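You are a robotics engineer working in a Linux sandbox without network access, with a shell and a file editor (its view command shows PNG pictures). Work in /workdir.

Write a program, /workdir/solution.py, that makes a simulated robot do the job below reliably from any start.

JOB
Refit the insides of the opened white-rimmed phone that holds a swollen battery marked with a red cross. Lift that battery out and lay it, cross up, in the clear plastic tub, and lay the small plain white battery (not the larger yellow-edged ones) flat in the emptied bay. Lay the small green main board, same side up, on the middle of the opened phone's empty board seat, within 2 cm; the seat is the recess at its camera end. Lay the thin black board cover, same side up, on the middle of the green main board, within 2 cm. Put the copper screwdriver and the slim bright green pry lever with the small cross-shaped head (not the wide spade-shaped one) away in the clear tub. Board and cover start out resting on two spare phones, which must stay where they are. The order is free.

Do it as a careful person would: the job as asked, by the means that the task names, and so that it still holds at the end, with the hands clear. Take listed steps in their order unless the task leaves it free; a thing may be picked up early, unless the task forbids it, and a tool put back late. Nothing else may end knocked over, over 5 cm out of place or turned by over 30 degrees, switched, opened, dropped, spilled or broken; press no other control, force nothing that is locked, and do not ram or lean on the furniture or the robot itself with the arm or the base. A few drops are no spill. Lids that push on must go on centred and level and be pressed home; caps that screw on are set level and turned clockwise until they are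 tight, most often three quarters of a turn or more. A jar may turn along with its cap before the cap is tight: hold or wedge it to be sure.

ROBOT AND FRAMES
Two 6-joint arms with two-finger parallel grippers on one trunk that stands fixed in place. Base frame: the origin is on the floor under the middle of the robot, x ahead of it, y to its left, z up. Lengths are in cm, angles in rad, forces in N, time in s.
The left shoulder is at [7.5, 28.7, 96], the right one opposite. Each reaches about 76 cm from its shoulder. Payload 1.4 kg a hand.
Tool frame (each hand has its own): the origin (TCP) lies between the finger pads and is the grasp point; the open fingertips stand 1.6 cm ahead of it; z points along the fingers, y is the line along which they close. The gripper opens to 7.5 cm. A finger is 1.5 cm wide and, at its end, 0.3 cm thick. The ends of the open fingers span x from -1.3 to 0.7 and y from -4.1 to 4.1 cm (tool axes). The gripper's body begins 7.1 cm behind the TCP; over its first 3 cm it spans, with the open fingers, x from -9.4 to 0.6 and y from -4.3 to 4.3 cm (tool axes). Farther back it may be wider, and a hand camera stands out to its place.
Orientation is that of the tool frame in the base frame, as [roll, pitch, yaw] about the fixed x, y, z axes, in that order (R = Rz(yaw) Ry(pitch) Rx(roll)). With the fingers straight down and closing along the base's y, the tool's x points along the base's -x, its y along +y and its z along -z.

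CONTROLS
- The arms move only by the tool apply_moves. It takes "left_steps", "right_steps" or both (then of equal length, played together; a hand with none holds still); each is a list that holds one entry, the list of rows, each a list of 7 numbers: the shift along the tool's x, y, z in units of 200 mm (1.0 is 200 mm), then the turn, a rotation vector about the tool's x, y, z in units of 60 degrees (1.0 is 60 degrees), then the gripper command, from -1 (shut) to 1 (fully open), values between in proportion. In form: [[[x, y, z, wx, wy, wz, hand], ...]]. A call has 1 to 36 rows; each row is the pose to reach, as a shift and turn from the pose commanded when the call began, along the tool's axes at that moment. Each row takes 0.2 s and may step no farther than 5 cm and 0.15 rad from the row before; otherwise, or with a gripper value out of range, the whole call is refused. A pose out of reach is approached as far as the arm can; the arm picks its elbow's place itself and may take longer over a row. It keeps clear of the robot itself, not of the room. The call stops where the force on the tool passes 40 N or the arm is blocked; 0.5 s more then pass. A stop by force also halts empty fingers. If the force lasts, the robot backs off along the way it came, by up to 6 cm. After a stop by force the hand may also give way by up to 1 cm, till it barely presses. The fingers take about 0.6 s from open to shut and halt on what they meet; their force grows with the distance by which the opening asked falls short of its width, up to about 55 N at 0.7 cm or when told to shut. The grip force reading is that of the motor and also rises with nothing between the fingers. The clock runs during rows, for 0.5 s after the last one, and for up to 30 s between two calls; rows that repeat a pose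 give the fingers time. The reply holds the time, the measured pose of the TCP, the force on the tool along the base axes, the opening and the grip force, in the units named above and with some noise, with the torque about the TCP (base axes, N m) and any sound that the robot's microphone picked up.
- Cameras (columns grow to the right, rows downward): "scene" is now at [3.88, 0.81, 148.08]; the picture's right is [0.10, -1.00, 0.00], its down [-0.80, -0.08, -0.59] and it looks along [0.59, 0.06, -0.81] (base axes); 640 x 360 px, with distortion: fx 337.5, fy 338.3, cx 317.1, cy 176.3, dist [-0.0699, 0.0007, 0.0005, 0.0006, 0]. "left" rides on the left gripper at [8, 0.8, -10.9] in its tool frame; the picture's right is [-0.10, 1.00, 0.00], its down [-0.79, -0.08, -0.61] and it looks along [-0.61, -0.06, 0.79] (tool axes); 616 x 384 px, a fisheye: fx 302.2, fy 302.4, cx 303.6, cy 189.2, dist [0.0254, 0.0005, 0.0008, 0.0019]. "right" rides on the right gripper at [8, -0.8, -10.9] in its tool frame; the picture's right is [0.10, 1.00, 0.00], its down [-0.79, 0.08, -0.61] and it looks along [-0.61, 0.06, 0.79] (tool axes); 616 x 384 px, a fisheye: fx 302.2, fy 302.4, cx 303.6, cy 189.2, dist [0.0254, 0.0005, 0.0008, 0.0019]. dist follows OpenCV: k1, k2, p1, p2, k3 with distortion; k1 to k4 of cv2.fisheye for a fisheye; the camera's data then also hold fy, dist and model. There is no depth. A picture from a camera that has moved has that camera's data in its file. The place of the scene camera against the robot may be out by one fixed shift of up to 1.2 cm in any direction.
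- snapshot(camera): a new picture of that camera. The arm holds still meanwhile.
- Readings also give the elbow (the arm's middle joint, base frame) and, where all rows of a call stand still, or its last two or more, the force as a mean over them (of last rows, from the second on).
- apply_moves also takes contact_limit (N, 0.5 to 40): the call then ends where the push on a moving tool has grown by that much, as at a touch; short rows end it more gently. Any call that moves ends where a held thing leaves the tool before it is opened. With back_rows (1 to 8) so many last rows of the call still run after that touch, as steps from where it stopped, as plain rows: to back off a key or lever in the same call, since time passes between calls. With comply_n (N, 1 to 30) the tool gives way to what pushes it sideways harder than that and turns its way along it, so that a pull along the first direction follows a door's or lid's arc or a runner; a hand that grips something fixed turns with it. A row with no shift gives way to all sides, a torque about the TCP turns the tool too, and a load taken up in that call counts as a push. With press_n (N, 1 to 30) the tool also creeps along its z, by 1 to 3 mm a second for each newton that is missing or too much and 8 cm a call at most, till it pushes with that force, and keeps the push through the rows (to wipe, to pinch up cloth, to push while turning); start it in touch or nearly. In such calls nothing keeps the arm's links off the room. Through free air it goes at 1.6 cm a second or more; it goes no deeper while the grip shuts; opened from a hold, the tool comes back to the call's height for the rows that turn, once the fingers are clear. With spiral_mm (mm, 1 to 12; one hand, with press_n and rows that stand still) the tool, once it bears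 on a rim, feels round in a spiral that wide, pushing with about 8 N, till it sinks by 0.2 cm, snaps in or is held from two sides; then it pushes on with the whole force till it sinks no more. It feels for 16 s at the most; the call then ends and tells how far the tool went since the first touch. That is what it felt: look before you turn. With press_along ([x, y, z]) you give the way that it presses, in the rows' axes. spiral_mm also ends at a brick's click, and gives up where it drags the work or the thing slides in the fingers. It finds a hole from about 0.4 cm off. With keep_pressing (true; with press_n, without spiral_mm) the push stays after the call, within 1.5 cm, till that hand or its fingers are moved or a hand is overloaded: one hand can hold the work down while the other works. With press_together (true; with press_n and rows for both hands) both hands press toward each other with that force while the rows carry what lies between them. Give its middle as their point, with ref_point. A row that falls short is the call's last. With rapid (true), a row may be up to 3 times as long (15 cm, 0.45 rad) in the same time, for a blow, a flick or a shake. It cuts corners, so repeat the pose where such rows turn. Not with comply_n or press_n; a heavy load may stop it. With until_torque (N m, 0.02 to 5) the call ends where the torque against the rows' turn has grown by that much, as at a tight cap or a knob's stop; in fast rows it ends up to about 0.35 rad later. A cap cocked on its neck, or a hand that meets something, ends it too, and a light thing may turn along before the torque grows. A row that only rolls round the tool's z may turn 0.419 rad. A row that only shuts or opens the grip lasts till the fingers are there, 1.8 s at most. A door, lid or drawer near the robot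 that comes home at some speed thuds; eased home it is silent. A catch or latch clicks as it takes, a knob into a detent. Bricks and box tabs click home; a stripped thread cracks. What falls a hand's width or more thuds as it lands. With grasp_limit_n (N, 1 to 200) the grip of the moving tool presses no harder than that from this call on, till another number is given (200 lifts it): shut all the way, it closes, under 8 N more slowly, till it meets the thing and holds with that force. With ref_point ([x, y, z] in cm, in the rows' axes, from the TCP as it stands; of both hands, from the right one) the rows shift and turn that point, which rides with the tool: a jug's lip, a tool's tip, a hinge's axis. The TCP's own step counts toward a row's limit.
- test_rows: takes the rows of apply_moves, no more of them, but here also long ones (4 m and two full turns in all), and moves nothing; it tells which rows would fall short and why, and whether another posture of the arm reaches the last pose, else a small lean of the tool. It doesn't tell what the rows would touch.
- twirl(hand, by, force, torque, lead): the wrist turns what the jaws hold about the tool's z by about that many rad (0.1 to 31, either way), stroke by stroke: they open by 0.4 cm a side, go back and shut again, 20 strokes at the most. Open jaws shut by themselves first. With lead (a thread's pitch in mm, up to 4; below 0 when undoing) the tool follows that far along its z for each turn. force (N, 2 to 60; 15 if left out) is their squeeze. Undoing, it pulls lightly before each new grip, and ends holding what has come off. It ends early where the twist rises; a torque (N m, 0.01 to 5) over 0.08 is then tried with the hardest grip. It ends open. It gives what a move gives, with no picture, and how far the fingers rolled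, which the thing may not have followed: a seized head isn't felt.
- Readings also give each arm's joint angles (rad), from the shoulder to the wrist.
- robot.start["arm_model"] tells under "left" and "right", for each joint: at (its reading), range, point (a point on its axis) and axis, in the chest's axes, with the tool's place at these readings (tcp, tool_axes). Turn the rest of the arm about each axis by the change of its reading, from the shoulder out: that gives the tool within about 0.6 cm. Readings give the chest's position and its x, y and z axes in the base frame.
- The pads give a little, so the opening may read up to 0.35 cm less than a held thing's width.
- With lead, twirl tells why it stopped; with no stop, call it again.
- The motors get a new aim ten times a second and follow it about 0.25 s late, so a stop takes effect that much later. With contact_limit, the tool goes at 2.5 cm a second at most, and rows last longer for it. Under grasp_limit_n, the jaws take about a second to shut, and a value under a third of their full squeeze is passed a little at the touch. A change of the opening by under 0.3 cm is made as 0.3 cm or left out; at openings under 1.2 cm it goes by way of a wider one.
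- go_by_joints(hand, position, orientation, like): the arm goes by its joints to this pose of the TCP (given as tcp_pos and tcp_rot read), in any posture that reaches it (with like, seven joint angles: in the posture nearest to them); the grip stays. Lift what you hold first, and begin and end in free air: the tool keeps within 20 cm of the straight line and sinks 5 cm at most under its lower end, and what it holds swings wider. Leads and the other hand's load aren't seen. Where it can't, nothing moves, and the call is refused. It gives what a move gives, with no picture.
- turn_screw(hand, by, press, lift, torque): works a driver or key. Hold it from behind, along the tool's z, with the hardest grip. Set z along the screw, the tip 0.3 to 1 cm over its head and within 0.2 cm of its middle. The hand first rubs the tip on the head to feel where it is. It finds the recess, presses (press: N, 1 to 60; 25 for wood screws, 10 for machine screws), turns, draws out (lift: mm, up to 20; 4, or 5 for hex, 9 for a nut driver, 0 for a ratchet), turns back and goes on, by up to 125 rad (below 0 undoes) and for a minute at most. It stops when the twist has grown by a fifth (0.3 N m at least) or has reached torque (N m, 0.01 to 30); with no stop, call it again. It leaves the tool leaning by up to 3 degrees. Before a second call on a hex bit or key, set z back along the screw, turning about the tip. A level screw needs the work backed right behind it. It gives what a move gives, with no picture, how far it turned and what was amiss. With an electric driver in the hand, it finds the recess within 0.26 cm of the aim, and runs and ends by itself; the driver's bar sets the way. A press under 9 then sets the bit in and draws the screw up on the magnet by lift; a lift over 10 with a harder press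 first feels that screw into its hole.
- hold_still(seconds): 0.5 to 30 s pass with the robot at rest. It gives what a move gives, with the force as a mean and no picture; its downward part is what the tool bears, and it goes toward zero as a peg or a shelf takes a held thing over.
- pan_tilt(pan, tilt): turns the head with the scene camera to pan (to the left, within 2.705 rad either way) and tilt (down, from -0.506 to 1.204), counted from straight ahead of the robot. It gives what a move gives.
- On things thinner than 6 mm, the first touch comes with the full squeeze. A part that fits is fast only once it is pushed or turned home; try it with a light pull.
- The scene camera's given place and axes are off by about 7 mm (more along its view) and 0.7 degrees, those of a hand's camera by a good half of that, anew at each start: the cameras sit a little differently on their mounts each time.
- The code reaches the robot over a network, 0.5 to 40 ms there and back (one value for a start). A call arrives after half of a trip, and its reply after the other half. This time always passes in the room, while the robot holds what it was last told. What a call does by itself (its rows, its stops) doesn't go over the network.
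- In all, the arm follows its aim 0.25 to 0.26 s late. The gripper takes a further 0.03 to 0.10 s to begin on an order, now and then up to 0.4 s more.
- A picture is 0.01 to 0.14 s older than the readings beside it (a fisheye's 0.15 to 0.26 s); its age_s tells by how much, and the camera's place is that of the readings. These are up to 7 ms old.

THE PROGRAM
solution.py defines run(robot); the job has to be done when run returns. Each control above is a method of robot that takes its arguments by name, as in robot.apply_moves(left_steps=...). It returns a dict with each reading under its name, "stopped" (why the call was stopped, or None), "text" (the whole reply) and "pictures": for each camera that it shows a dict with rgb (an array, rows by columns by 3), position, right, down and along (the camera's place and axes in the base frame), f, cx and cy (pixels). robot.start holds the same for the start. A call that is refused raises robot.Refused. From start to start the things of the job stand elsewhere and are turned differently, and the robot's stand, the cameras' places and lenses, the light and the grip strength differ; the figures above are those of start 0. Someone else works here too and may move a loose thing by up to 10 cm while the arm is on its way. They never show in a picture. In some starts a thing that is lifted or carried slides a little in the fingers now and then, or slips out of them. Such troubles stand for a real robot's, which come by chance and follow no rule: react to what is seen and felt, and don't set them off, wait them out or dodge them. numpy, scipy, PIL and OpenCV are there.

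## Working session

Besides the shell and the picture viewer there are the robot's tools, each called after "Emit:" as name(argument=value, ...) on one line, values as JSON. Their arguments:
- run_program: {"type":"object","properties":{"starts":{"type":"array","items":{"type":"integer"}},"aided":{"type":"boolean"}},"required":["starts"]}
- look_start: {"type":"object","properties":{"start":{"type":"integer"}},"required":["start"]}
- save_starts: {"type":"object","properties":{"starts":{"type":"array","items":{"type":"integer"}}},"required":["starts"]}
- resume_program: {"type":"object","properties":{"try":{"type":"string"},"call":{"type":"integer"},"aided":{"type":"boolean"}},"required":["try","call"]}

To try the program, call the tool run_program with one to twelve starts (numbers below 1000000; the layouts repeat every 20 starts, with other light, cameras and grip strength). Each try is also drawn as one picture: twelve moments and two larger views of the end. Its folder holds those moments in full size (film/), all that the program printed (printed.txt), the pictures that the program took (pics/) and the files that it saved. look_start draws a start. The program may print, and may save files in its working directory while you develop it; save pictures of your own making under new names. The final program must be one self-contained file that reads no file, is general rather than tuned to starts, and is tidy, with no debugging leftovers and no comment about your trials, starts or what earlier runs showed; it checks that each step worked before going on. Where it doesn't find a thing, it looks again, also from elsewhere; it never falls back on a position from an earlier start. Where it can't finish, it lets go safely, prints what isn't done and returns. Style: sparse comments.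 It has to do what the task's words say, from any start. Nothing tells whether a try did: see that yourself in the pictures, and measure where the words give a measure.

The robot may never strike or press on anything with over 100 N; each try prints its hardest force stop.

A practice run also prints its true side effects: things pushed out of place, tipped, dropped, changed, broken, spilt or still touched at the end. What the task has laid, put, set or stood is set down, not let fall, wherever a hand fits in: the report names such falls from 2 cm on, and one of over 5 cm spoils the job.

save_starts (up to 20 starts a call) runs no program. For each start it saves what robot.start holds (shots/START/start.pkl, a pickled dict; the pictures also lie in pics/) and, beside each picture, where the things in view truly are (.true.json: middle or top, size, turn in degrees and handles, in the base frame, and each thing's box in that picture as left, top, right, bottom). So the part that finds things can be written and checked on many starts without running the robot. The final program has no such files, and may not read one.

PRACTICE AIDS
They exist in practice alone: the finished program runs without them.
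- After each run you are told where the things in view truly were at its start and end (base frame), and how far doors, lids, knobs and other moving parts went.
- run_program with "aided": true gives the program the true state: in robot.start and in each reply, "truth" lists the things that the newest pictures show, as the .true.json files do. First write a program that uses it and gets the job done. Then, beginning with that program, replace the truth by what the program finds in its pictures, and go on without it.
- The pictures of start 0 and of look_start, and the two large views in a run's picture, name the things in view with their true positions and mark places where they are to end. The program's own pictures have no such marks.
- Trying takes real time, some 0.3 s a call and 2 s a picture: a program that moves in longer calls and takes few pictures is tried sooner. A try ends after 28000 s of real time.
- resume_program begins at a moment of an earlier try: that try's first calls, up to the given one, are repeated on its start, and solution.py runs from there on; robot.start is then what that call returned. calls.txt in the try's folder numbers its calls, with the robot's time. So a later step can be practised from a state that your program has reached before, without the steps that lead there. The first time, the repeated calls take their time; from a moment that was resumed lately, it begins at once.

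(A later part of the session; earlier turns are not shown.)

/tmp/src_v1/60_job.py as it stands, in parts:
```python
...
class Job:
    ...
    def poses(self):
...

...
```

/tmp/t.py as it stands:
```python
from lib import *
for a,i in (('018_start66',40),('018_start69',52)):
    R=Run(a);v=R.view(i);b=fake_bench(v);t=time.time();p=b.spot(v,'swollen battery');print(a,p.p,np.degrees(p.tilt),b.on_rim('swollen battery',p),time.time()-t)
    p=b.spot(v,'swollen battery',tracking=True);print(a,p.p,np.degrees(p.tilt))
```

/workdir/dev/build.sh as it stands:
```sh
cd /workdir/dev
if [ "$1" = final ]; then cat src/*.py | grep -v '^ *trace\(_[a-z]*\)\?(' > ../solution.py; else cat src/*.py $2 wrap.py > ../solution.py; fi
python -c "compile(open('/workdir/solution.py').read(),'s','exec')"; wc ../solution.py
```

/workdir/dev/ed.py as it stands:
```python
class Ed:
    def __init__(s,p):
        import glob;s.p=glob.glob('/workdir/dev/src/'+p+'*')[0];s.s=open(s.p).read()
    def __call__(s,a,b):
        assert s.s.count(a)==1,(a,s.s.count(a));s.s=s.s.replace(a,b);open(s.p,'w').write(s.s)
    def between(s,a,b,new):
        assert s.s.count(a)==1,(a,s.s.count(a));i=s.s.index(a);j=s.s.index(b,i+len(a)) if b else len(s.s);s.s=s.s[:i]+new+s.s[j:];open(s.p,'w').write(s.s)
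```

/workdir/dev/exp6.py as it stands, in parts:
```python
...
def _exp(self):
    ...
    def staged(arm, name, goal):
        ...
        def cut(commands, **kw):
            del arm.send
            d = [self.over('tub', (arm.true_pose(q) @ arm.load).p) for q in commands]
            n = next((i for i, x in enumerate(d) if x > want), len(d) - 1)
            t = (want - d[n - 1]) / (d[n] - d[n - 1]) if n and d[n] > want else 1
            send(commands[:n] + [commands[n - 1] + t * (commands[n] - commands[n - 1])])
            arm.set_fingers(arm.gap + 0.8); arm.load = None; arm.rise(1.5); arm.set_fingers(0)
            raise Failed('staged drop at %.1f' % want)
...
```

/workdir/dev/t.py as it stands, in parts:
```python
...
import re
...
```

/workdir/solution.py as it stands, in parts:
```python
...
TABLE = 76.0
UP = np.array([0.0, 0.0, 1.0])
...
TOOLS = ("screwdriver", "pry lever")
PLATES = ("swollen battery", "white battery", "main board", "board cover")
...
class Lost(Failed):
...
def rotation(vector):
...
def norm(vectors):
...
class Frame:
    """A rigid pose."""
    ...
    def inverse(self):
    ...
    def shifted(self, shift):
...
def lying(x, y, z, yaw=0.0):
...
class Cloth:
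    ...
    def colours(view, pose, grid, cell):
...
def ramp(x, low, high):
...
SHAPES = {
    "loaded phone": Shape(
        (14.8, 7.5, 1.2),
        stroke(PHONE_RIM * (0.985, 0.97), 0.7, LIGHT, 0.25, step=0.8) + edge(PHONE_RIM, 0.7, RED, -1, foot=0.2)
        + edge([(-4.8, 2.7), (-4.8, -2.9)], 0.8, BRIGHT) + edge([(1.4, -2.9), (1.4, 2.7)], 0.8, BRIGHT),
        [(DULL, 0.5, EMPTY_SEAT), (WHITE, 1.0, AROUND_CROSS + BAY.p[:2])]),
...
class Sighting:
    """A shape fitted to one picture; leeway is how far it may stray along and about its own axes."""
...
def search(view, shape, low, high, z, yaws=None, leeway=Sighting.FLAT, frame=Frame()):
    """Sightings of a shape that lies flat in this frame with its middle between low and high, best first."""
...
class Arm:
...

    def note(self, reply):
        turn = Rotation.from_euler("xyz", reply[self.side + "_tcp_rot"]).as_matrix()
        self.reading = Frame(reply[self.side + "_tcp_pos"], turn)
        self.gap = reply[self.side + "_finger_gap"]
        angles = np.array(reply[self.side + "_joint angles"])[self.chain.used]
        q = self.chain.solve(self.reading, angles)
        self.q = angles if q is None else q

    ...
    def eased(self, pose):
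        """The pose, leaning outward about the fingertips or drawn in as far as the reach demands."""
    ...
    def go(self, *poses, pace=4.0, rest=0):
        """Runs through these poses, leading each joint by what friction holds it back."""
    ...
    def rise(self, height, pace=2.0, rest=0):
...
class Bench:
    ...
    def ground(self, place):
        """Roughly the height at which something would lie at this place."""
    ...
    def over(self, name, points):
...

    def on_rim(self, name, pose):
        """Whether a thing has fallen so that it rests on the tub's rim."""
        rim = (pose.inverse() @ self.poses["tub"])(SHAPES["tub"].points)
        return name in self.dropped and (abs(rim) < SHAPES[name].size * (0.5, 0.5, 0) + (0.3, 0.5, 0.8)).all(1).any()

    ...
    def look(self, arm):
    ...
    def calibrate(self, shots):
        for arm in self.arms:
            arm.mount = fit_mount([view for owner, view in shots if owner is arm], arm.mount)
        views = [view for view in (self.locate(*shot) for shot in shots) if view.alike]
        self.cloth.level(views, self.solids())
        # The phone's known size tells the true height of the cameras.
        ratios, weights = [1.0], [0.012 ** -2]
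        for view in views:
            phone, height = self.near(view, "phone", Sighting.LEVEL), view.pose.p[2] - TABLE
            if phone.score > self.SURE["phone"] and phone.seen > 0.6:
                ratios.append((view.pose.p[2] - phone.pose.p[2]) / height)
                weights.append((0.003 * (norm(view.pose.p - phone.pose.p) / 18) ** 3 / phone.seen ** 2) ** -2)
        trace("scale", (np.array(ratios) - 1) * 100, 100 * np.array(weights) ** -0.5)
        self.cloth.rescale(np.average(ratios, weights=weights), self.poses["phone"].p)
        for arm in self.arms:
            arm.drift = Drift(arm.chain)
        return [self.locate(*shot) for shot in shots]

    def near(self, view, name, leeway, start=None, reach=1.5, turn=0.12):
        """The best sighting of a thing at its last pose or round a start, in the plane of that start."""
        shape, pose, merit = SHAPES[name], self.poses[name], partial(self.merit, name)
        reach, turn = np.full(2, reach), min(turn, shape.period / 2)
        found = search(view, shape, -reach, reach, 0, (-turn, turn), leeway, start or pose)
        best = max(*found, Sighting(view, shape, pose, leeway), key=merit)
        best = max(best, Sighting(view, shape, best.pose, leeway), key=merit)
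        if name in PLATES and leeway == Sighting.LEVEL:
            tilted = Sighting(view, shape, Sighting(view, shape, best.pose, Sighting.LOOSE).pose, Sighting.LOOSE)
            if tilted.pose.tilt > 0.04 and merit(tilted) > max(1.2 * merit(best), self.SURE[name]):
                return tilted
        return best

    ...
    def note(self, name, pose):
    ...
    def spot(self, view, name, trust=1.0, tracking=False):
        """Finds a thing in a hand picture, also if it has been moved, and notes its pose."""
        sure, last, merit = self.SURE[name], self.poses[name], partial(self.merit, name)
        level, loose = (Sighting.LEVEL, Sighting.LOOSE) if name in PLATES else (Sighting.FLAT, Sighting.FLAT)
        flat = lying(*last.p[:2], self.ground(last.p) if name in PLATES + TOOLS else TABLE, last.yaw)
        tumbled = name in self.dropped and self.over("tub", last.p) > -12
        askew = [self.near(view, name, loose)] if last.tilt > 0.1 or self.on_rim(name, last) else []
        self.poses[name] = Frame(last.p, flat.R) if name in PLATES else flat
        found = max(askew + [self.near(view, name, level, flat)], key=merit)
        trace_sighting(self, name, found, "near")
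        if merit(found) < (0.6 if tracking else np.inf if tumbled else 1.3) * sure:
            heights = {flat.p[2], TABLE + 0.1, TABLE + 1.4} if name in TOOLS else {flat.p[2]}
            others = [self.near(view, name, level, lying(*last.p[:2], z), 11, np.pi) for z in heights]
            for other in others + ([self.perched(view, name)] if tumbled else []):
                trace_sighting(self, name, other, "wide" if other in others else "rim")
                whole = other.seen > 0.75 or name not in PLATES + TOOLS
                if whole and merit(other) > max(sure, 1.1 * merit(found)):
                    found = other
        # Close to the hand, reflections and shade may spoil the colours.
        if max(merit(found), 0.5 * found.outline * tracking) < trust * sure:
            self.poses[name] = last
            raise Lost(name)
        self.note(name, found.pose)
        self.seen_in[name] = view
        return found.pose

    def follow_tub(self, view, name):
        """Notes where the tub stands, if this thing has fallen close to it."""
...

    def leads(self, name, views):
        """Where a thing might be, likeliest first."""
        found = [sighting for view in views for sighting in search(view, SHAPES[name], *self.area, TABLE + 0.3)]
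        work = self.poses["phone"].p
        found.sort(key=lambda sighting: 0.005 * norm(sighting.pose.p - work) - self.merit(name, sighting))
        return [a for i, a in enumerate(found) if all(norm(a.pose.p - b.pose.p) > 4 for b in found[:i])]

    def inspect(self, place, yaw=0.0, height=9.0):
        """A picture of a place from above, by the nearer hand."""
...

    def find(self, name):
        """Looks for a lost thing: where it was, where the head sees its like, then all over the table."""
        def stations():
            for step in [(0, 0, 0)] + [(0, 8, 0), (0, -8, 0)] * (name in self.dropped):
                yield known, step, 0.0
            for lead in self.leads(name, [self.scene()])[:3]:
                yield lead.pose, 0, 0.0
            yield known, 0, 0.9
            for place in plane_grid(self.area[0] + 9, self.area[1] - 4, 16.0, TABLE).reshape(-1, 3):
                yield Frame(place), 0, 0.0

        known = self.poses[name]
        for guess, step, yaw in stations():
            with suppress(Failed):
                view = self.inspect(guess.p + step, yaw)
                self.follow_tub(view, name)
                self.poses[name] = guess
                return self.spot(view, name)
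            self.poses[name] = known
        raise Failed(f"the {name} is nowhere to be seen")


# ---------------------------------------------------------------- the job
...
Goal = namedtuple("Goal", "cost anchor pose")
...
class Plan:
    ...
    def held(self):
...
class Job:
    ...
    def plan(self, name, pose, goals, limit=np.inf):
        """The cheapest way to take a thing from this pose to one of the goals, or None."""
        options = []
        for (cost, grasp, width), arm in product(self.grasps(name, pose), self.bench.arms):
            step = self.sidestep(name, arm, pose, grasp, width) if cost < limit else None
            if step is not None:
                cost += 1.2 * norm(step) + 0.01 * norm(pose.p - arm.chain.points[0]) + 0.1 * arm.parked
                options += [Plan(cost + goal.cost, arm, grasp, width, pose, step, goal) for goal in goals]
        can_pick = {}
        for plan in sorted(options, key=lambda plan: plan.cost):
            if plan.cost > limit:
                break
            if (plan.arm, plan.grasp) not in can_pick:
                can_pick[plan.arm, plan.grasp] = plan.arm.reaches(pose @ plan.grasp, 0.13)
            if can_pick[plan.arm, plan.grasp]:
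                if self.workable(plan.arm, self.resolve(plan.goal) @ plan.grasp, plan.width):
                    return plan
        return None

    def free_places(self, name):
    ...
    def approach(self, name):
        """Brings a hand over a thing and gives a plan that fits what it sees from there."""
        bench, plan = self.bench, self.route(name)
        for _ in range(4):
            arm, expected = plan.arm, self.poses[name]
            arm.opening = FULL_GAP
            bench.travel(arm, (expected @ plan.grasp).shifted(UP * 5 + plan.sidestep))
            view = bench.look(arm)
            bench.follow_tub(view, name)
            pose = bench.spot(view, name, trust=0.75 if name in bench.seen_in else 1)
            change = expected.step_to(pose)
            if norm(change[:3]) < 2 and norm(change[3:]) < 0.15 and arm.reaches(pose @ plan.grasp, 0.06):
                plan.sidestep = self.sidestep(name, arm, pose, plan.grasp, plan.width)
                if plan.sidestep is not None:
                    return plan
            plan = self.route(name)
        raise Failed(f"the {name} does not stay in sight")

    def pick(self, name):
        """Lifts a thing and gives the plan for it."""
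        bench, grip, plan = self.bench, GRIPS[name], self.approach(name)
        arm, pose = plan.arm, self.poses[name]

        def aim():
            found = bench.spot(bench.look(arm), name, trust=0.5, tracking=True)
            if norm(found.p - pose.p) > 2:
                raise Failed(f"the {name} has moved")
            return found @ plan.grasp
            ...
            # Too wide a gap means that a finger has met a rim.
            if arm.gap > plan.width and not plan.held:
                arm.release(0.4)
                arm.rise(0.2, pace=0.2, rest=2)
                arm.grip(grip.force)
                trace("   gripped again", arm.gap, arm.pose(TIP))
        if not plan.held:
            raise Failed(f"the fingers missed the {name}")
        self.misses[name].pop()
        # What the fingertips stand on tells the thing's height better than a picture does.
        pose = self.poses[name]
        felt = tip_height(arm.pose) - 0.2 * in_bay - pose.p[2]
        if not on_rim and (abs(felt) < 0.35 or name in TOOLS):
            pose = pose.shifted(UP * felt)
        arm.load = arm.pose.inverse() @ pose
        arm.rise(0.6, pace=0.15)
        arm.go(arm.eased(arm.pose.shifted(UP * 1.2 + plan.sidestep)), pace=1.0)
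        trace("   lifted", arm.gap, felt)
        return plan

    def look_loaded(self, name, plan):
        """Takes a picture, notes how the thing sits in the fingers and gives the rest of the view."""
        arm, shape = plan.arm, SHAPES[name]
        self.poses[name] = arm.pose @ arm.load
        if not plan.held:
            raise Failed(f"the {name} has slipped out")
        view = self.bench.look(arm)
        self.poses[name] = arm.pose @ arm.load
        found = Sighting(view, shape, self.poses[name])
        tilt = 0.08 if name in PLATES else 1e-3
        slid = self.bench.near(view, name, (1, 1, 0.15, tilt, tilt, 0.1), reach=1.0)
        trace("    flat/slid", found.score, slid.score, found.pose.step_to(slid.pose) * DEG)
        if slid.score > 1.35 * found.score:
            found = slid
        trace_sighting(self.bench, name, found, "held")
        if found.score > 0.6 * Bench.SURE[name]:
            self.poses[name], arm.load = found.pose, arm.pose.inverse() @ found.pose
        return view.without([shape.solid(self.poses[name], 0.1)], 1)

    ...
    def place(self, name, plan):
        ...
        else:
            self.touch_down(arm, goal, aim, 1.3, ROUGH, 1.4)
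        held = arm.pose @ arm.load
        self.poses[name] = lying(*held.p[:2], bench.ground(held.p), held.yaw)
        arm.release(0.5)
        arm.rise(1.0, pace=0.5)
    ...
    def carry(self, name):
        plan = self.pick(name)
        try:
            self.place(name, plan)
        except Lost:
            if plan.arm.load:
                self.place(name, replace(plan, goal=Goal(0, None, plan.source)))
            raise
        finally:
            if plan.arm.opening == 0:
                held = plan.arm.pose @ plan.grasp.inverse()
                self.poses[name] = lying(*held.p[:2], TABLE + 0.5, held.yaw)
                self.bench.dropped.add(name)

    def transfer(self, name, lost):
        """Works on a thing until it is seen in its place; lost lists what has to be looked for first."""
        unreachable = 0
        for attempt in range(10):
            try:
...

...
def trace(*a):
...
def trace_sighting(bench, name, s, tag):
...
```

```bash
cd /workdir/dev; cat > e1.py <<'EOF'
from ed import Ed
e=Ed('50')
e('''self.near(view, "phone", Sighting.LEVEL), view''','''self.near(view, "phone", self.poses["phone"], Sighting.LEVEL), view''')
e.between('''    def near(self''','''    def note(self''','''    def near(self, view, name, start, leeway=None, reach=1.5, turn=0.12):
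        """The best sighting of a thing round a start pose, in the plane of that pose."""
        shape, merit = SHAPES[name], partial(self.merit, name)
        leeway = leeway or (Sighting.LEVEL if name in PLATES else Sighting.FLAT)
        reach, turn = np.full(2, reach), min(turn, shape.period / 2)
        found = search(view, shape, -reach, reach, 0, (-turn, turn), leeway, start)
        as_before = Frame(self.poses[name].p, start.R) if name in PLATES else start
        best = max(*found, Sighting(view, shape, as_before, leeway), key=merit)
        best = max(best, Sighting(view, shape, best.pose, leeway), key=merit)
        if name in PLATES and leeway == Sighting.LEVEL:
            tilted = Sighting(view, shape, Sighting(view, shape, best.pose, Sighting.LOOSE).pose, Sighting.LOOSE)
            if tilted.pose.tilt > 0.04 and merit(tilted) > max(1.2 * merit(best), self.SURE[name]):
                return tilted
        return best

    def nearby(self, view, name):
        """Sightings of a thing where it was last seen."""
        last, fallen_tool = self.poses[name], name in self.dropped and name in TOOLS
        if fallen_tool or last.tilt > 0.1 or self.on_rim(name, last):
            yield self.near(view, name, last, None if fallen_tool else Sighting.LOOSE)
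        if not fallen_tool:
            yield self.near(view, name, self.resting(name, last))

    def elsewhere(self, view, name):
        """Sightings of a thing that may have been moved, or have fallen against the tub's rim."""
        start, shape, tub = self.resting(name, self.poses[name]), SHAPES[name], SHAPES["tub"].size
        yield self.near(view, name, start, reach=11, turn=np.pi)
        if not self.by_tub(name):
            return
        if name in TOOLS:
            yield self.near(view, name, lying(*start.p[:2], TABLE + 3.5), reach=11, turn=np.pi)
            return
        for side, tilt in product(range(4), np.linspace(-1.2, 1.2, 17)):
            out, half = tub[side % 2] / 2 - 0.2, tub[1 - side % 2] / 2
            rim = self.poses["tub"] @ lying(0, 0, 0, side * np.pi / 2) @ Frame((out, 0, tub[2]), rotation((0, tilt, 0)))
            if rim.inverse()(view.pose.p)[2] > 3:
                yield from search(view, shape, (-4, -half), (4, half), 0, None, Sighting.LOOSE, rim)

    def merit(self, name, sighting):
        """The score, less if the thing would float."""
        pose = sighting.pose
        if any(arm.load for arm in self.arms) or name not in PLATES:
            return sighting.score
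        if self.on_rim(name, pose):
            return 0.95 * sighting.score
        return sighting.score * ramp(abs(pose.p[2] - self.ground(pose.p)) - 3 * pose.tilt, 2.9, 0.4)

''')
e('''    def on_rim(self''','''    def resting(self, name, pose):
        return lying(*pose.p[:2], self.ground(pose.p) if name in PLATES + TOOLS else TABLE, pose.yaw)

    def by_tub(self, name):
        return name in self.dropped and self.over("tub", self.poses[name].p) > -9

    def on_rim(self''')
e.between('''        sure, last, merit = self.SURE''','''    def leads(self''','''        sure, merit = self.SURE[name], partial(self.merit, name)
        if self.by_tub(name) and not tracking:
            with suppress(Lost):
                self.spot(view, "tub", trust=0.7)
        found = max(self.nearby(view, name), key=merit)
        trace_sighting(self, name, found, "near")
        if merit(found) < (0.6 if tracking else 1.3) * sure:
            whole = [s for s in self.elsewhere(view, name) if s.seen > 0.75 or name not in PLATES + TOOLS]
            moved = max(whole, key=merit, default=found)
            trace_sighting(self, name, moved, "wide")
            if merit(moved) > max(sure, 1.1 * merit(found)):
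                found = moved
        # Close to the hand, reflections and shade may spoil the colours.
        if max(merit(found), 0.5 * found.outline * tracking) < trust * sure:
            raise Lost(name)
        self.note(name, found.pose)
        self.seen_in[name] = view
        return found.pose

''')
e('''    def find(self''','''    def triangulate(self, name):
        """Finds the height and slope of a tool, which one picture does not tell."""
        frame, planes = self.resting(name, self.poses[name]), []
        for step, yaw in (((-4, 0, 0), 0.0), ((0, 7, 0), 0.0), ((0, -7, 0), 0.0), (0, 1.4)):
            with suppress(Failed):
                view = self.inspect(frame.p + step, yaw, height=7)
                eye, seen = frame.inverse()(view.pose.p), frame.inverse() @ self.spot(view, name)
                normal = np.cross(seen.p - eye, seen.R[:, 0])
                planes.append(np.r_[normal, normal @ eye] / norm(normal))
        if len(planes) > 1:
            # A weak pull toward lying flat settles what the pictures leave open.
            planes = np.array(planes + [(0, 0, 0.04, 0)])
            (y, dy), (z, dz) = np.linalg.pinv(planes[:, 1:3]) @ np.c_[planes[:, 3], -planes[:, 0]]
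            pose = frame @ Frame((0, y, z), rotation((0, -np.arctan(dz), dy)))
            trace("   planes", planes[:, 1:3] @ (y, z) - planes[:, 3], y, z, dy, dz)
            self.note(name, self.near(self.seen_in[name], name, pose, reach=2.5).pose)

    def find(self''')
e.between('''                self.follow_tub(view, name)''','''            self.poses[name] = known''','''                self.poses[name] = guess
                self.spot(view, name)
                if name in self.dropped and name in TOOLS:
                    self.triangulate(name)
                return
''')
e=Ed('60')
e('''            view = bench.look(arm)
            bench.follow_tub(view, name)
            pose = bench.spot(view, name,''','''            pose = bench.spot(bench.look(arm), name,''')
e('''self.bench.near(view, name, (1, 1''','''self.bench.near(view, name, self.poses[name], (1, 1''')
e('''        self.misses[name].pop()
''','''        self.misses[name].pop()
        bench.dropped.discard(name)
''')
e('''        held = arm.pose @ arm.load
        self.poses[name] = lying(*held.p[:2], bench.ground(held.p), held.yaw)
''','''        self.poses[name] = bench.resting(name, arm.pose @ arm.load)
''')
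e.between('''        arm.rise(0.6, pace=0.15)''','''    def look_loaded''','''        return plan

''')
e('''        """Lifts a thing and gives''','''        """Grips a thing and gives''')
e.between('''        plan = self.pick(name)
        try:''','''    def transfer''','''        plan = self.pick(name)
        arm = plan.arm
        try:
            arm.rise(0.6, pace=0.15)
            arm.go(arm.eased(arm.pose.shifted(UP * 1.2 + plan.sidestep)), pace=1.0)
            trace("   lifted", arm.gap)
            self.place(name, plan)
        except Lost:
            if arm.load:
                self.place(name, replace(plan, goal=Goal(0, None, plan.source)))
            raise
        finally:
            if arm.opening == 0:
                self.poses[name] = self.bench.resting(name, arm.pose @ plan.grasp.inverse())
                self.bench.dropped.add(name)

''')
EOF
python e1.py; sed -i 's/^            del arm.send$/            del arm.send/' exp6.py; sh build.sh dev exp6.py; sed -i '/follow_tub/d' t.py; python t.py 019_10:89:screw 019_9:48:swollen 018_69:52:swollen 2>&1 | tail -4 | cut -c1-200; python -m pyflakes ../solution.py 2>&1 | head
```

```text
 1773 10631 86733 ../solution.py
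  File "/workdir/dev/t.py", line 11, in <module>
    print(a,(b.poses['tub'].inverse()@p).p,round(np.degrees(p.tilt)),b.on_rim(name,p),np.array(tr[name]['foot_top_z'])-76,'|',' | '.join(L))
                                                                                               ~~^^^^^^
KeyError: 'swollen battery'
python3.13: No module named pyflakes
```

Emit:
run_program(starts=[0,3,6,9,12,14,15,16,17,18], aided=true)

```text
start 0: the program ran to its end; ended at 1150 s after 656 calls; force stops 0; side effects: none; picture: runs/020_start0/film.png
truly, at the start (base frame, cm): screwdriver middle [50.6, -10.0, 76.5], turned -92.0 degrees; parts tub middle [63.7, -17.9, 78.0], turned 90.0 degrees; pry lever middle [48.0, -14.0, 76.2], turned 0.0 degrees; swollen battery middle [54.3, -0.1, 76.8], turned -90.0 degrees; parts tub top [63.7, -17.9, 76.4], turned 90.0 degrees; spare battery middle [52.4, -31.5, 76.2], turned 4.0 degrees; battery bay top [54.1, -0.1, 76.4], turned -90.0 degrees; main board middle [65.7, 10.5, 77.1], turned -153.0 degrees; board cover seat top [60.4, 0.0, 76.5], turned -90.0 degrees; board cover middle [51.0, 14.0, 77.1], turned -90.0 degrees; speaker module middle [49.7, 0.0, 76.6], turned -90.0 degrees; phone middle [51.0, 14.0, 76.5], turned 0.0 degrees; opened phone middle [56.0, 0.0, 76.4], turned -90.0 degrees; small phone frame middle [63.1, -17.6, 77.4], turned -177.0 degrees; small phone frame middle [64.6, -17.7, 76.7], turned 178.0 degrees
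truly, at the end (base frame, cm): screwdriver middle [68.5, -20.7, 76.8], turned 176.0 degrees; parts tub middle [64.1, -19.7, 78.0], turned 86.0 degrees; pry lever middle [59.9, -19.5, 77.0], turned -178.0 degrees; swollen battery middle [58.9, -6.5, 76.4], turned -87.0 degrees; parts tub top [64.1, -19.7, 76.4], turned 86.0 degrees; spare battery middle [52.4, -31.5, 76.2], turned 4.0 degrees; battery bay top [54.5, 0.0, 76.4], turned -86.0 degrees; main board middle [65.7, 10.5, 77.1], turned -153.0 degrees; board cover seat top [60.7, 0.5, 76.5], turned -86.0 degrees; board cover middle [51.0, 14.0, 77.1], turned -90.0 degrees
truly, parts that move: swivel cap turns from 0 (shut) to 360 (open) degrees: 0 at the start, -0.5 to 10 on the way, -0.5 at the end
swollen battery: staged drop at -1.5
swollen battery: the fingers missed the swollen battery
swollen battery: the fingers missed the swollen battery
swollen battery: the fingers missed the swollen battery
swollen battery: the fingers missed the swollen battery
screwdriver: staged drop at -0.4
pry lever: staged drop at -0.0
pry lever: the fingers missed the pry lever
pry lever: the fingers missed the pry lever
Not done: swollen battery, white battery, main board, board cover

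start 3: the program ran to its end; ended at 439 s after 226 calls; force stops 0; side effects: none; picture: runs/020_start3/film.png
truly, at the start (base frame, cm): screwdriver middle [45.6, -10.0, 76.5], turned -92.0 degrees; parts tub middle [58.0, -16.0, 78.0], turned -90.0 degrees; pry lever middle [43.0, -14.0, 76.2], turned 0.0 degrees; swollen battery middle [49.3, -0.1, 76.8], turned -90.0 degrees; parts tub top [58.0, -16.0, 76.4], turned -90.0 degrees; spare battery middle [44.4, -27.0, 76.2], turned 90.0 degrees; battery bay top [49.1, -0.1, 76.4], turned -90.0 degrees; main board middle [59.3, 15.8, 77.1], turned 165.0 degrees; board cover seat top [55.4, 0.0, 76.5], turned -90.0 degrees; board cover middle [46.0, 14.0, 77.1], turned -90.0 degrees; phone middle [46.0, 14.0, 76.5], turned 0.0 degrees; speaker module middle [44.7, 0.0, 76.6], turned -90.0 degrees; opened phone middle [51.0, 0.0, 76.4], turned -90.0 degrees; small phone frame middle [57.1, -16.2, 76.7], turned -2.0 degrees; small phone frame middle [58.6, -16.3, 77.4], turned 3.0 degrees; small phone middle [60.0, 13.0, 76.5], turned 0.0 degrees
truly, at the end (base frame, cm): screwdriver middle [54.7, -14.9, 77.4], turned 2.0 degrees; parts tub middle [58.5, -15.8, 78.0], turned -90.0 degrees; pry lever middle [63.2, -15.5, 77.1], turned -9.0 degrees; swollen battery middle [59.1, -14.9, 78.1], turned -95.0 degrees; parts tub top [58.5, -15.8, 76.4], turned -90.0 degrees; spare battery middle [44.4, -27.0, 76.2], turned 90.0 degrees; battery bay top [49.0, -0.1, 76.4], turned -89.0 degrees; main board middle [59.3, 15.8, 77.1], turned 165.0 degrees; board cover seat top [55.3, 0.1, 76.5], turned -89.0 degrees; board cover middle [46.0, 14.0, 77.1], turned -90.0 degrees; phone middle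 [46.0, 14.0, 76.5], turned 0.0 degrees
truly, parts that move: swivel cap turns from 0 (shut) to 360 (open) degrees: 0 at the start, -1.9 to 0 on the way, -0.7 at the end; wallet flap turns from 178 (shut) to 0 (open) degrees: 0 at the start, 0 to 0 on the way, 0 at the end
swollen battery: staged drop at 0.7
screwdriver: staged drop at -0.6
pry lever: staged drop at 0.1
pry lever: the right arm stopped short: None
pry lever: no hand can take the pry lever to its place
pry lever: no hand can take the pry lever to its place
Not done: pry lever, white battery, main board, board cover

start 6: the program ran to its end; ended at 383 s after 170 calls; force stops 0; side effects: battery doesn't lie flat; screwdriver was let fall 4 cm into its place; picture: runs/020_start6/film.png
truly, at the start (base frame, cm): screwdriver middle [45.6, -10.0, 76.5], turned -92.0 degrees; parts tub middle [58.0, -16.0, 78.0], turned -90.0 degrees; pry lever middle [43.0, -14.0, 76.2], turned 0.0 degrees; swollen battery middle [49.3, -0.1, 76.8], turned -90.0 degrees; parts tub top [58.0, -16.0, 76.4], turned -90.0 degrees; spare battery middle [41.5, -28.7, 76.2], turned -135.0 degrees; battery bay top [49.1, -0.1, 76.4], turned -90.0 degrees; main board middle [61.1, 16.5, 77.1], turned 6.0 degrees; board cover seat top [55.4, 0.0, 76.5], turned -90.0 degrees; board cover middle [46.0, 14.0, 77.1], turned -90.0 degrees; swivel cap middle [39.7, -10.0, 77.0], turned to 0.0 degrees (shut 0.0, open 360.0); phone middle [46.0, 14.0, 76.5], turned 0.0 degrees; speaker module middle [44.7, 0.0, 76.6], turned -90.0 degrees; opened phone middle [51.0, 0.0, 76.4], turned -90.0 degrees; small phone frame middle [57.1, -16.2, 76.7], turned -2.0 degrees; small phone frame middle [58.6, -16.3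, 77.4], turned 3.0 degrees
truly, at the end (base frame, cm): screwdriver middle [54.2, -15.1, 76.8], turned -1.0 degrees; parts tub middle [58.6, -16.0, 78.0], turned -89.0 degrees; pry lever middle [63.2, -15.4, 77.1], turned -112.0 degrees; swollen battery middle [52.1, -5.1, 78.3], turned -90.0 degrees; parts tub top [58.6, -16.0, 76.4], turned -89.0 degrees; spare battery middle [41.5, -28.7, 76.2], turned -135.0 degrees; battery bay top [49.3, 0.6, 76.4], turned -90.0 degrees; main board middle [61.1, 16.5, 77.1], turned 6.0 degrees; board cover seat top [55.6, 0.8, 76.5], turned -90.0 degrees; board cover middle [46.0, 14.0, 77.1], turned -90.0 degrees
truly, parts that move: swivel cap turns from 0 (shut) to 360 (open) degrees: 0 at the start, -5.7 to 0 on the way, -0.3 at the end
swollen battery: staged drop at -1.2
swollen battery: no hand can take the swollen battery to its place
swollen battery: no hand can take the swollen battery to its place
screwdriver: staged drop at 1.2
pry lever: staged drop at -1.3
Not done: swollen battery, white battery, main board, board cover

start 9: the program ran to its end; ended at 350 s after 192 calls; force stops 0; side effects: none; picture: runs/020_start9/film.png
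truly, at the start (base frame, cm): screwdriver middle [40.6, 0.0, 76.5], turned -92.0 degrees; parts tub middle [53.0, -6.0, 78.0], turned -90.0 degrees; pry lever middle [38.0, -4.0, 76.2], turned 0.0 degrees; swollen battery middle [44.4, 9.9, 76.8], turned -90.0 degrees; parts tub top [53.0, -6.0, 76.4], turned -90.0 degrees; spare battery middle [39.5, -18.9, 76.2], turned -129.0 degrees; battery bay top [44.1, 9.9, 76.4], turned -90.0 degrees; main board middle [55.1, 25.3, 77.1], turned 146.0 degrees; board cover seat top [50.4, 10.0, 76.5], turned -90.0 degrees; board cover middle [41.0, 24.0, 77.1], turned -90.0 degrees; speaker module middle [39.7, 10.0, 76.6], turned -90.0 degrees; phone middle [41.0, 24.0, 76.5], turned 0.0 degrees; swivel cap middle [34.7, 0.0, 77.0], turned to 0.0 degrees (shut 0.0, open 360.0); opened phone middle [46.0, 10.0, 76.4], turned -90.0 degrees; small phone middle [55.0, 23.0, 76.5], turned 0.0 degrees; small phone frame middle [52.1, -6.2, 76.7], turned -2.0 degrees
truly, at the end (base frame, cm): screwdriver middle [49.5, -5.2, 77.4], turned -1.0 degrees; parts tub middle [53.5, -6.1, 78.0], turned -92.0 degrees; pry lever middle [57.6, -6.3, 77.9], turned 0.0 degrees; swollen battery middle [53.8, -3.4, 78.1], turned -2.0 degrees; parts tub top [53.5, -6.1, 76.4], turned -92.0 degrees; spare battery middle [39.5, -18.9, 76.2], turned -129.0 degrees; battery bay top [44.2, 9.9, 76.4], turned -90.0 degrees; main board middle [55.1, 25.3, 77.1], turned 146.0 degrees; board cover seat top [50.5, 10.0, 76.5], turned -90.0 degrees; board cover middle [41.0, 24.0, 77.1], turned -90.0 degrees; phone middle [41.0, 24.0, 76.5], turned 0.0 degrees; speaker module middle [39.8, 10.0, 76.6], turned -90.0 degrees; small phone middle [55.0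, 23.0, 76.5], turned 0.0 degrees
truly, parts that move: swivel cap turns from 0 (shut) to 360 (open) degrees: 0 at the start, -3 to 1 on the way, -0.7 at the end
swollen battery: staged drop at -2.3
screwdriver: staged drop at 0.6
pry lever: staged drop at -0.7
Not done: white battery, main board, board cover

start 12: the program ran to its end; ended at 340 s after 203 calls; force stops 0; side effects: none; picture: runs/020_start12/film.png
truly, at the start (base frame, cm): screwdriver middle [30.6, -5.0, 76.5], turned -92.0 degrees; parts tub middle [43.0, -11.0, 78.0], turned -90.0 degrees; pry lever middle [28.0, -9.0, 76.2], turned 0.0 degrees; swollen battery middle [34.4, 4.9, 76.8], turned -90.0 degrees; parts tub top [43.0, -11.0, 76.4], turned -90.0 degrees; spare battery middle [38.8, -25.7, 76.2], turned 84.0 degrees; battery bay top [34.1, 4.9, 76.4], turned -90.0 degrees; main board middle [45.9, 15.6, 77.1], turned 165.0 degrees; board cover seat top [40.4, 5.0, 76.5], turned -90.0 degrees; board cover middle [31.0, 19.0, 77.1], turned -90.0 degrees; speaker module middle [29.7, 5.0, 76.6], turned -90.0 degrees; swivel cap middle [24.7, -5.0, 77.0], turned to 0.0 degrees (shut 0.0, open 360.0); small phone frame middle [42.1, -11.2, 76.7], turned -2.0 degrees; small phone frame middle [43.6, -11.3, 77.4], turned 3.0 degrees; opened phone middle [36.0, 5.0, 76.4], turned -90.0 degrees; phone middle [31.0, 19.0, 76.5], turned 0.0 degrees
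truly, at the end (base frame, cm): screwdriver middle [48.6, -10.5, 76.9], turned 0.0 degrees; parts tub middle [44.2, -11.1, 78.0], turned -90.0 degrees; pry lever middle [40.3, -11.1, 77.2], turned -179.0 degrees; swollen battery middle [44.0, -10.8, 78.1], turned -2.0 degrees; parts tub top [44.2, -11.1, 76.4], turned -90.0 degrees; spare battery middle [38.8, -25.7, 76.2], turned 84.0 degrees; battery bay top [34.1, 5.1, 76.4], turned -90.0 degrees; main board middle [45.9, 15.6, 77.1], turned 165.0 degrees; board cover seat top [40.4, 5.2, 76.5], turned -90.0 degrees; board cover middle [31.0, 19.0, 77.1], turned -90.0 degrees; phone middle [31.0, 19.0, 76.5], turned 0.0 degrees; screw dish middle [51.5, -37.5, 76.7], turned -90.0 degrees; small phone middle [45.0, 18.0, 76.5], turned 0.0 degrees; temperature dial middle [61.3, -47.8, 79.0], turned to 0.0 degrees (shut 0.0, open 120.0); swivel cap middle [48.4, -16.4, 76.9], turned to -0.5 degrees (shut 0.0, open 360.0)
truly, parts that move: swivel cap turns from 0 (shut) to 360 (open) degrees: 0 at the start, -2 to 0.8 on the way, -0.5 at the end; temperature dial turns from 0 (shut) to 120 (open) degrees: 0 at the start, 0 to 0 on the way, 0 at the end
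swollen battery: the right arm stopped short: stopped in row 3 (right hand): the held thing left the tool; the commanded pose is now the measured one
screwdriver: staged drop at 0.7
pry lever: staged drop at -0.4
Not done: white battery, main board, board cover

start 14: the program ran to its end; ended at 297 s after 169 calls; force stops 0; side effects: none; picture: runs/020_start14/film.png
truly, at the start (base frame, cm): screwdriver middle [45.6, -20.0, 76.5], turned -92.0 degrees; parts tub middle [58.0, -26.0, 78.0], turned -90.0 degrees; pry lever middle [43.0, -24.0, 76.2], turned 0.0 degrees; swollen battery middle [49.3, -10.1, 76.8], turned -90.0 degrees; parts tub top [58.0, -26.0, 76.4], turned -90.0 degrees; spare battery middle [49.8, -41.6, 76.2], turned -168.0 degrees; battery bay top [49.1, -10.1, 76.4], turned -90.0 degrees; main board middle [60.0, -0.4, 77.1], turned 63.0 degrees; board cover seat top [55.4, -10.0, 76.5], turned -90.0 degrees; board cover middle [46.0, 4.0, 77.1], turned -90.0 degrees; phone middle [46.0, 4.0, 76.5], turned 0.0 degrees; speaker module middle [44.7, -10.0, 76.6], turned -90.0 degrees; opened phone middle [51.0, -10.0, 76.4], turned -90.0 degrees; small phone frame middle [57.1, -26.2, 76.7], turned -2.0 degrees; small phone frame middle [58.6, -26.3, 77.4], turned 3.0 degrees; small phone middle [60.0, 3.0, 76.5], turned 0.0 degrees
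truly, at the end (base frame, cm): screwdriver middle [54.8, -23.9, 78.5], turned -176.0 degrees; parts tub middle [58.0, -26.0, 78.0], turned -90.0 degrees; pry lever middle [62.1, -26.1, 76.9], turned -178.0 degrees; swollen battery middle [57.8, -26.1, 78.1], turned -92.0 degrees; parts tub top [58.0, -26.0, 76.4], turned -90.0 degrees; spare battery middle [49.8, -41.6, 76.2], turned -168.0 degrees; battery bay top [49.2, -10.1, 76.4], turned -90.0 degrees; main board middle [60.0, -0.4, 77.1], turned 63.0 degrees; board cover seat top [55.5, -10.0, 76.5], turned -90.0 degrees; board cover middle [46.0, 4.0, 77.1], turned -90.0 degrees; swivel cap middle [55.2, -29.8, 78.6], turned to -2.5 degrees (shut 0.0, open 360.0)
truly, parts that move: swivel cap turns from 0 (shut) to 360 (open) degrees: 0 at the start, -2.5 to 0 on the way, -2.5 at the end
swollen battery: staged drop at -1.9
screwdriver: staged drop at 0.7
pry lever: staged drop at -0.3
Not done: white battery, main board, board cover

start 15: the program ran to its end; ended at 286 s after 166 calls; force stops 0; side effects: screwdriver was let fall 3 cm into its place; picture: runs/020_start15/film.png
truly, at the start (base frame, cm): screwdriver middle [45.6, -5.0, 76.5], turned -92.0 degrees; parts tub middle [58.0, -11.0, 78.0], turned -90.0 degrees; pry lever middle [43.0, -9.0, 76.2], turned 0.0 degrees; swollen battery middle [49.4, 4.9, 76.8], turned -90.0 degrees; parts tub top [58.0, -11.0, 76.4], turned -90.0 degrees; spare battery middle [41.7, -28.6, 76.2], turned 24.0 degrees; battery bay top [49.1, 4.9, 76.4], turned -90.0 degrees; main board middle [59.1, 21.8, 77.1], turned -81.0 degrees; board cover seat top [55.4, 5.0, 76.5], turned -90.0 degrees; board cover middle [46.0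, 19.0, 77.1], turned -90.0 degrees; speaker module middle [44.7, 5.0, 76.6], turned -90.0 degrees; small phone frame middle [57.1, -11.2, 76.7], turned -2.0 degrees; phone middle [46.0, 19.0, 76.5], turned 0.0 degrees; opened phone middle [51.0, 5.0, 76.4], turned -90.0 degrees; small phone frame middle [58.6, -11.3, 77.4], turned 3.0 degrees; small phone middle [60.0, 18.0, 76.5], turned 0.0 degrees
truly, at the end (base frame, cm): screwdriver middle [54.1, -11.1, 77.4], turned 4.0 degrees; parts tub middle [58.2, -11.0, 78.0], turned -89.0 degrees; pry lever middle [62.5, -10.8, 77.0], turned -174.0 degrees; swollen battery middle [58.2, -10.9, 78.1], turned -90.0 degrees; parts tub top [58.2, -11.0, 76.4], turned -89.0 degrees; spare battery middle [41.7, -28.6, 76.2], turned 24.0 degrees; battery bay top [49.2, 5.0, 76.4], turned -90.0 degrees; main board middle [59.1, 21.8, 77.1], turned -81.0 degrees; board cover seat top [55.5, 5.1, 76.5], turned -90.0 degrees; board cover middle [46.0, 19.0, 77.1], turned -90.0 degrees; phone middle [46.0, 19.0, 76.5], turned 0.0 degrees
truly, parts that move: swivel cap turns from 0 (shut) to 360 (open) degrees: 0 at the start, 0 to 1.5 on the way, 1.5 at the end; wallet flap turns from 178 (shut) to 0 (open) degrees: 0 at the start, 0 to 0 on the way, 0 at the end
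swollen battery: staged drop at 1.6
screwdriver: staged drop at 1.5
pry lever: staged drop at 0.1
Not done: white battery, main board, board cover

start 16: the program ran to its end; ended at 457 s after 264 calls; force stops 0; side effects: parts tub was pushed out of place; picture: runs/020_start16/film.png
truly, at the start (base frame, cm): screwdriver middle [40.6, -10.0, 76.5], turned -92.0 degrees; parts tub middle [51.0, -19.1, 78.0], turned 1.0 degrees; pry lever middle [38.0, -14.0, 76.2], turned 0.0 degrees; swollen battery middle [44.3, -0.1, 76.8], turned -90.0 degrees; parts tub top [51.0, -19.1, 76.4], turned 1.0 degrees; spare battery middle [47.1, -34.8, 76.2], turned 32.0 degrees; battery bay top [44.1, -0.1, 76.4], turned -90.0 degrees; main board middle [54.5, 12.1, 77.1], turned 110.0 degrees; board cover seat top [50.4, 0.0, 76.5], turned -90.0 degrees; board cover middle [41.0, 14.0, 77.1], turned -90.0 degrees; swivel cap middle [34.7, -10.0, 77.0], turned to 0.0 degrees (shut 0.0, open 360.0); speaker module middle [39.7, 0.0, 76.6], turned -90.0 degrees; phone middle [41.0, 14.0, 76.5], turned 0.0 degrees; small phone frame middle [51.3, -18.5, 77.4], turned 94.0 degrees; small phone frame middle [51.2, -20.0, 76.7], turned 89.0 degrees; opened phone middle [46.0, 0.0, 76.4], turned -90.0 degrees
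truly, at the end (base frame, cm): screwdriver middle [45.4, -21.1, 80.2], turned 24.0 degrees; parts tub middle [51.3, -26.6, 78.0], turned 0.0 degrees; pry lever middle [51.2, -30.4, 77.3], turned 91.0 degrees; swollen battery middle [51.6, -26.4, 78.1], turned -90.0 degrees; parts tub top [51.3, -26.6, 76.4], turned 0.0 degrees; spare battery middle [47.0, -37.1, 76.2], turned 29.0 degrees; battery bay top [44.1, 0.0, 76.4], turned -90.0 degrees; main board middle [54.5, 12.1, 77.1], turned 110.0 degrees; board cover seat top [50.4, 0.1, 76.5], turned -90.0 degrees; board cover middle [41.0, 14.0, 77.1], turned -90.0 degrees; swivel cap middle [39.4, -21.1, 80.2], turned to -0.0 degrees (shut 0.0, open 360.0); small phone frame middle [51.5, -27.7, 76.7], turned 88.0 degrees; small phone frame middle [51.6, -26.0, 77.4], turned 92.0 degrees; phone middle [41.0, 14.0, 76.5], turned 0.0 degrees; power key middle [44.1, 16.0, 76.5], slid to -0.0 (shut 0.0, open 0.1)
truly, parts that move: swivel cap turns from 0 (shut) to 360 (open) degrees: 0 at the start, 0 to 0 on the way, -0 at the end; temperature dial turns from 0 (shut) to 120 (open) degrees: 0 at the start, 0 to 0 on the way, 0 at the end; warming plate switch turns from -12 (shut) to 12 (open) degrees: -12 at the start, -12 to -12 on the way, -12 at the end; power key slides from 0 (shut) to 1 (open) mm: -0 at the start, -0 to -0 on the way, -0 at the end; tweezer leg turns from 0 (shut) to 3 (open) degrees: -0 at the start, -0 to -0 on the way, -0 at the end
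swollen battery: staged drop at -1.0
swollen battery: the tub is not where it was
screwdriver: staged drop at 0.5
screwdriver: the screwdriver is not where it was
screwdriver: the screwdriver is nowhere to be seen
pry lever: staged drop at -2.5
Not done: screwdriver, white battery, main board, board cover

start 17: the program ran to its end; ended at 399 s after 238 calls; force stops 0; side effects: none; picture: runs/020_start17/film.png
truly, at the start (base frame, cm): screwdriver middle [45.6, -10.0, 76.5], turned -92.0 degrees; parts tub middle [58.0, -16.0, 78.0], turned -90.0 degrees; pry lever middle [43.0, -14.0, 76.2], turned 0.0 degrees; swollen battery middle [49.3, -0.1, 76.8], turned -90.0 degrees; parts tub top [58.0, -16.0, 76.4], turned -90.0 degrees; spare battery middle [49.2, -33.7, 76.2], turned 57.0 degrees; battery bay top [49.1, -0.1, 76.4], turned -90.0 degrees; main board middle [60.0, 16.0, 77.1], turned -137.0 degrees; board cover seat top [55.4, 0.0, 76.5], turned -90.0 degrees; board cover middle [46.0, 14.0, 77.1], turned -90.0 degrees; speaker module middle [44.7, 0.0, 76.6], turned -90.0 degrees; phone middle [46.0, 14.0, 76.5], turned 0.0 degrees; small phone frame middle [57.1, -16.2, 76.7], turned -2.0 degrees; opened phone middle [51.0, 0.0, 76.4], turned -90.0 degrees; small phone frame middle [58.6, -16.3, 77.4], turned 3.0 degrees; small phone middle [60.0, 13.0, 76.5], turned 0.0 degrees
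truly, at the end (base frame, cm): screwdriver middle [55.1, -18.0, 77.4], turned 0.0 degrees; parts tub middle [59.1, -18.1, 78.0], turned -90.0 degrees; pry lever middle [63.4, -17.9, 77.0], turned -5.0 degrees; swollen battery middle [59.4, -18.3, 78.1], turned -179.0 degrees; parts tub top [59.1, -18.1, 76.4], turned -90.0 degrees; spare battery middle [49.2, -33.7, 76.2], turned 57.0 degrees; battery bay top [49.1, -0.1, 76.4], turned -90.0 degrees; main board middle [60.0, 16.0, 77.1], turned -137.0 degrees; board cover seat top [55.3, 0.1, 76.5], turned -90.0 degrees; board cover middle [46.0, 14.0, 77.1], turned -90.0 degrees; phone middle [46.0, 14.0, 76.5], turned 0.0 degrees; swivel cap middle [55.1, -23.9, 77.4], turned to -0.1 degrees (shut 0.0, open 360.0)
truly, parts that move: swivel cap turns from 0 (shut) to 360 (open) degrees: 0 at the start, -3.4 to 0.1 on the way, -0.1 at the end
swollen battery: staged drop at 0.2
screwdriver: staged drop at 0.3
pry lever: staged drop at -0.7
Not done: white battery, main board, board cover

start 18: the program ran to its end; ended at 512 s after 235 calls; force stops 0; side effects: battery doesn't lie flat; pry lever was let fall 4 cm into its place; picture: runs/020_start18/film.png
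truly, at the start (base frame, cm): screwdriver middle [40.6, 0.0, 76.5], turned -92.0 degrees; parts tub middle [53.0, -6.0, 78.0], turned -90.0 degrees; pry lever middle [38.0, -4.0, 76.2], turned 0.0 degrees; swollen battery middle [44.4, 9.9, 76.8], turned -90.0 degrees; parts tub top [53.0, -6.0, 76.4], turned -90.0 degrees; spare battery middle [34.9, -17.1, 76.2], turned 98.0 degrees; battery bay top [44.1, 9.9, 76.4], turned -90.0 degrees; main board middle [56.1, 26.3, 77.1], turned 5.0 degrees; board cover seat top [50.4, 10.0, 76.5], turned -90.0 degrees; board cover middle [41.0, 24.0, 77.1], turned -90.0 degrees; swivel cap middle [34.7, 0.0, 77.0], turned to 0.0 degrees (shut 0.0, open 360.0); speaker module middle [39.7, 10.0, 76.6], turned -90.0 degrees; phone middle [41.0, 24.0, 76.5], turned 0.0 degrees; opened phone middle [46.0, 10.0, 76.4], turned -90.0 degrees; small phone frame middle [52.1, -6.2, 76.7], turned -2.0 degrees; small phone frame middle [53.6, -6.3, 77.4], turned 3.0 degrees
truly, at the end (base frame, cm): screwdriver middle [58.4, -7.1, 76.8], turned 174.0 degrees; parts tub middle [53.8, -6.1, 78.0], turned -91.0 degrees; pry lever middle [50.1, -6.0, 76.8], turned -178.0 degrees; swollen battery middle [46.2, 3.4, 78.4], turned -55.0 degrees; parts tub top [53.8, -6.1, 76.4], turned -91.0 degrees; spare battery middle [34.9, -17.1, 76.2], turned 98.0 degrees; battery bay top [44.2, 10.3, 76.4], turned -89.0 degrees; main board middle [56.1, 26.3, 77.1], turned 5.0 degrees; board cover seat top [50.5, 10.6, 76.5], turned -89.0 degrees; board cover middle [41.0, 24.0, 77.1], turned -90.0 degrees; phone middle [41.0, 24.0, 76.5], turned 0.0 degrees; speaker module middle [39.8, 10.4, 76.6], turned -89.0 degrees
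truly, parts that move: swivel cap turns from 0 (shut) to 360 (open) degrees: 0 at the start, -0.4 to 10.3 on the way, -0.4 at the end; temperature dial turns from 0 (shut) to 120 (open) degrees: 0 at the start, 0 to 0 on the way, 0 at the end; tweezer leg turns from 0 (shut) to 3 (open) degrees: -0 at the start, -0 to -0 on the way, -0 at the end; warming plate switch turns from -12 (shut) to 12 (open) degrees: -12 at the start, -12 to -12 on the way, -12 at the end; power key slides from 0 (shut) to 1 (open) mm: -0 at the start, -0 to -0 on the way, -0 at the end
swollen battery: staged drop at -0.5
swollen battery: the swollen battery is nowhere to be seen
screwdriver: staged drop at -1.0
pry lever: staged drop at -0.6
pry lever: the right arm cannot reach [51. -6. 81.]
Not done: swollen battery, white battery, main board, board cover
```

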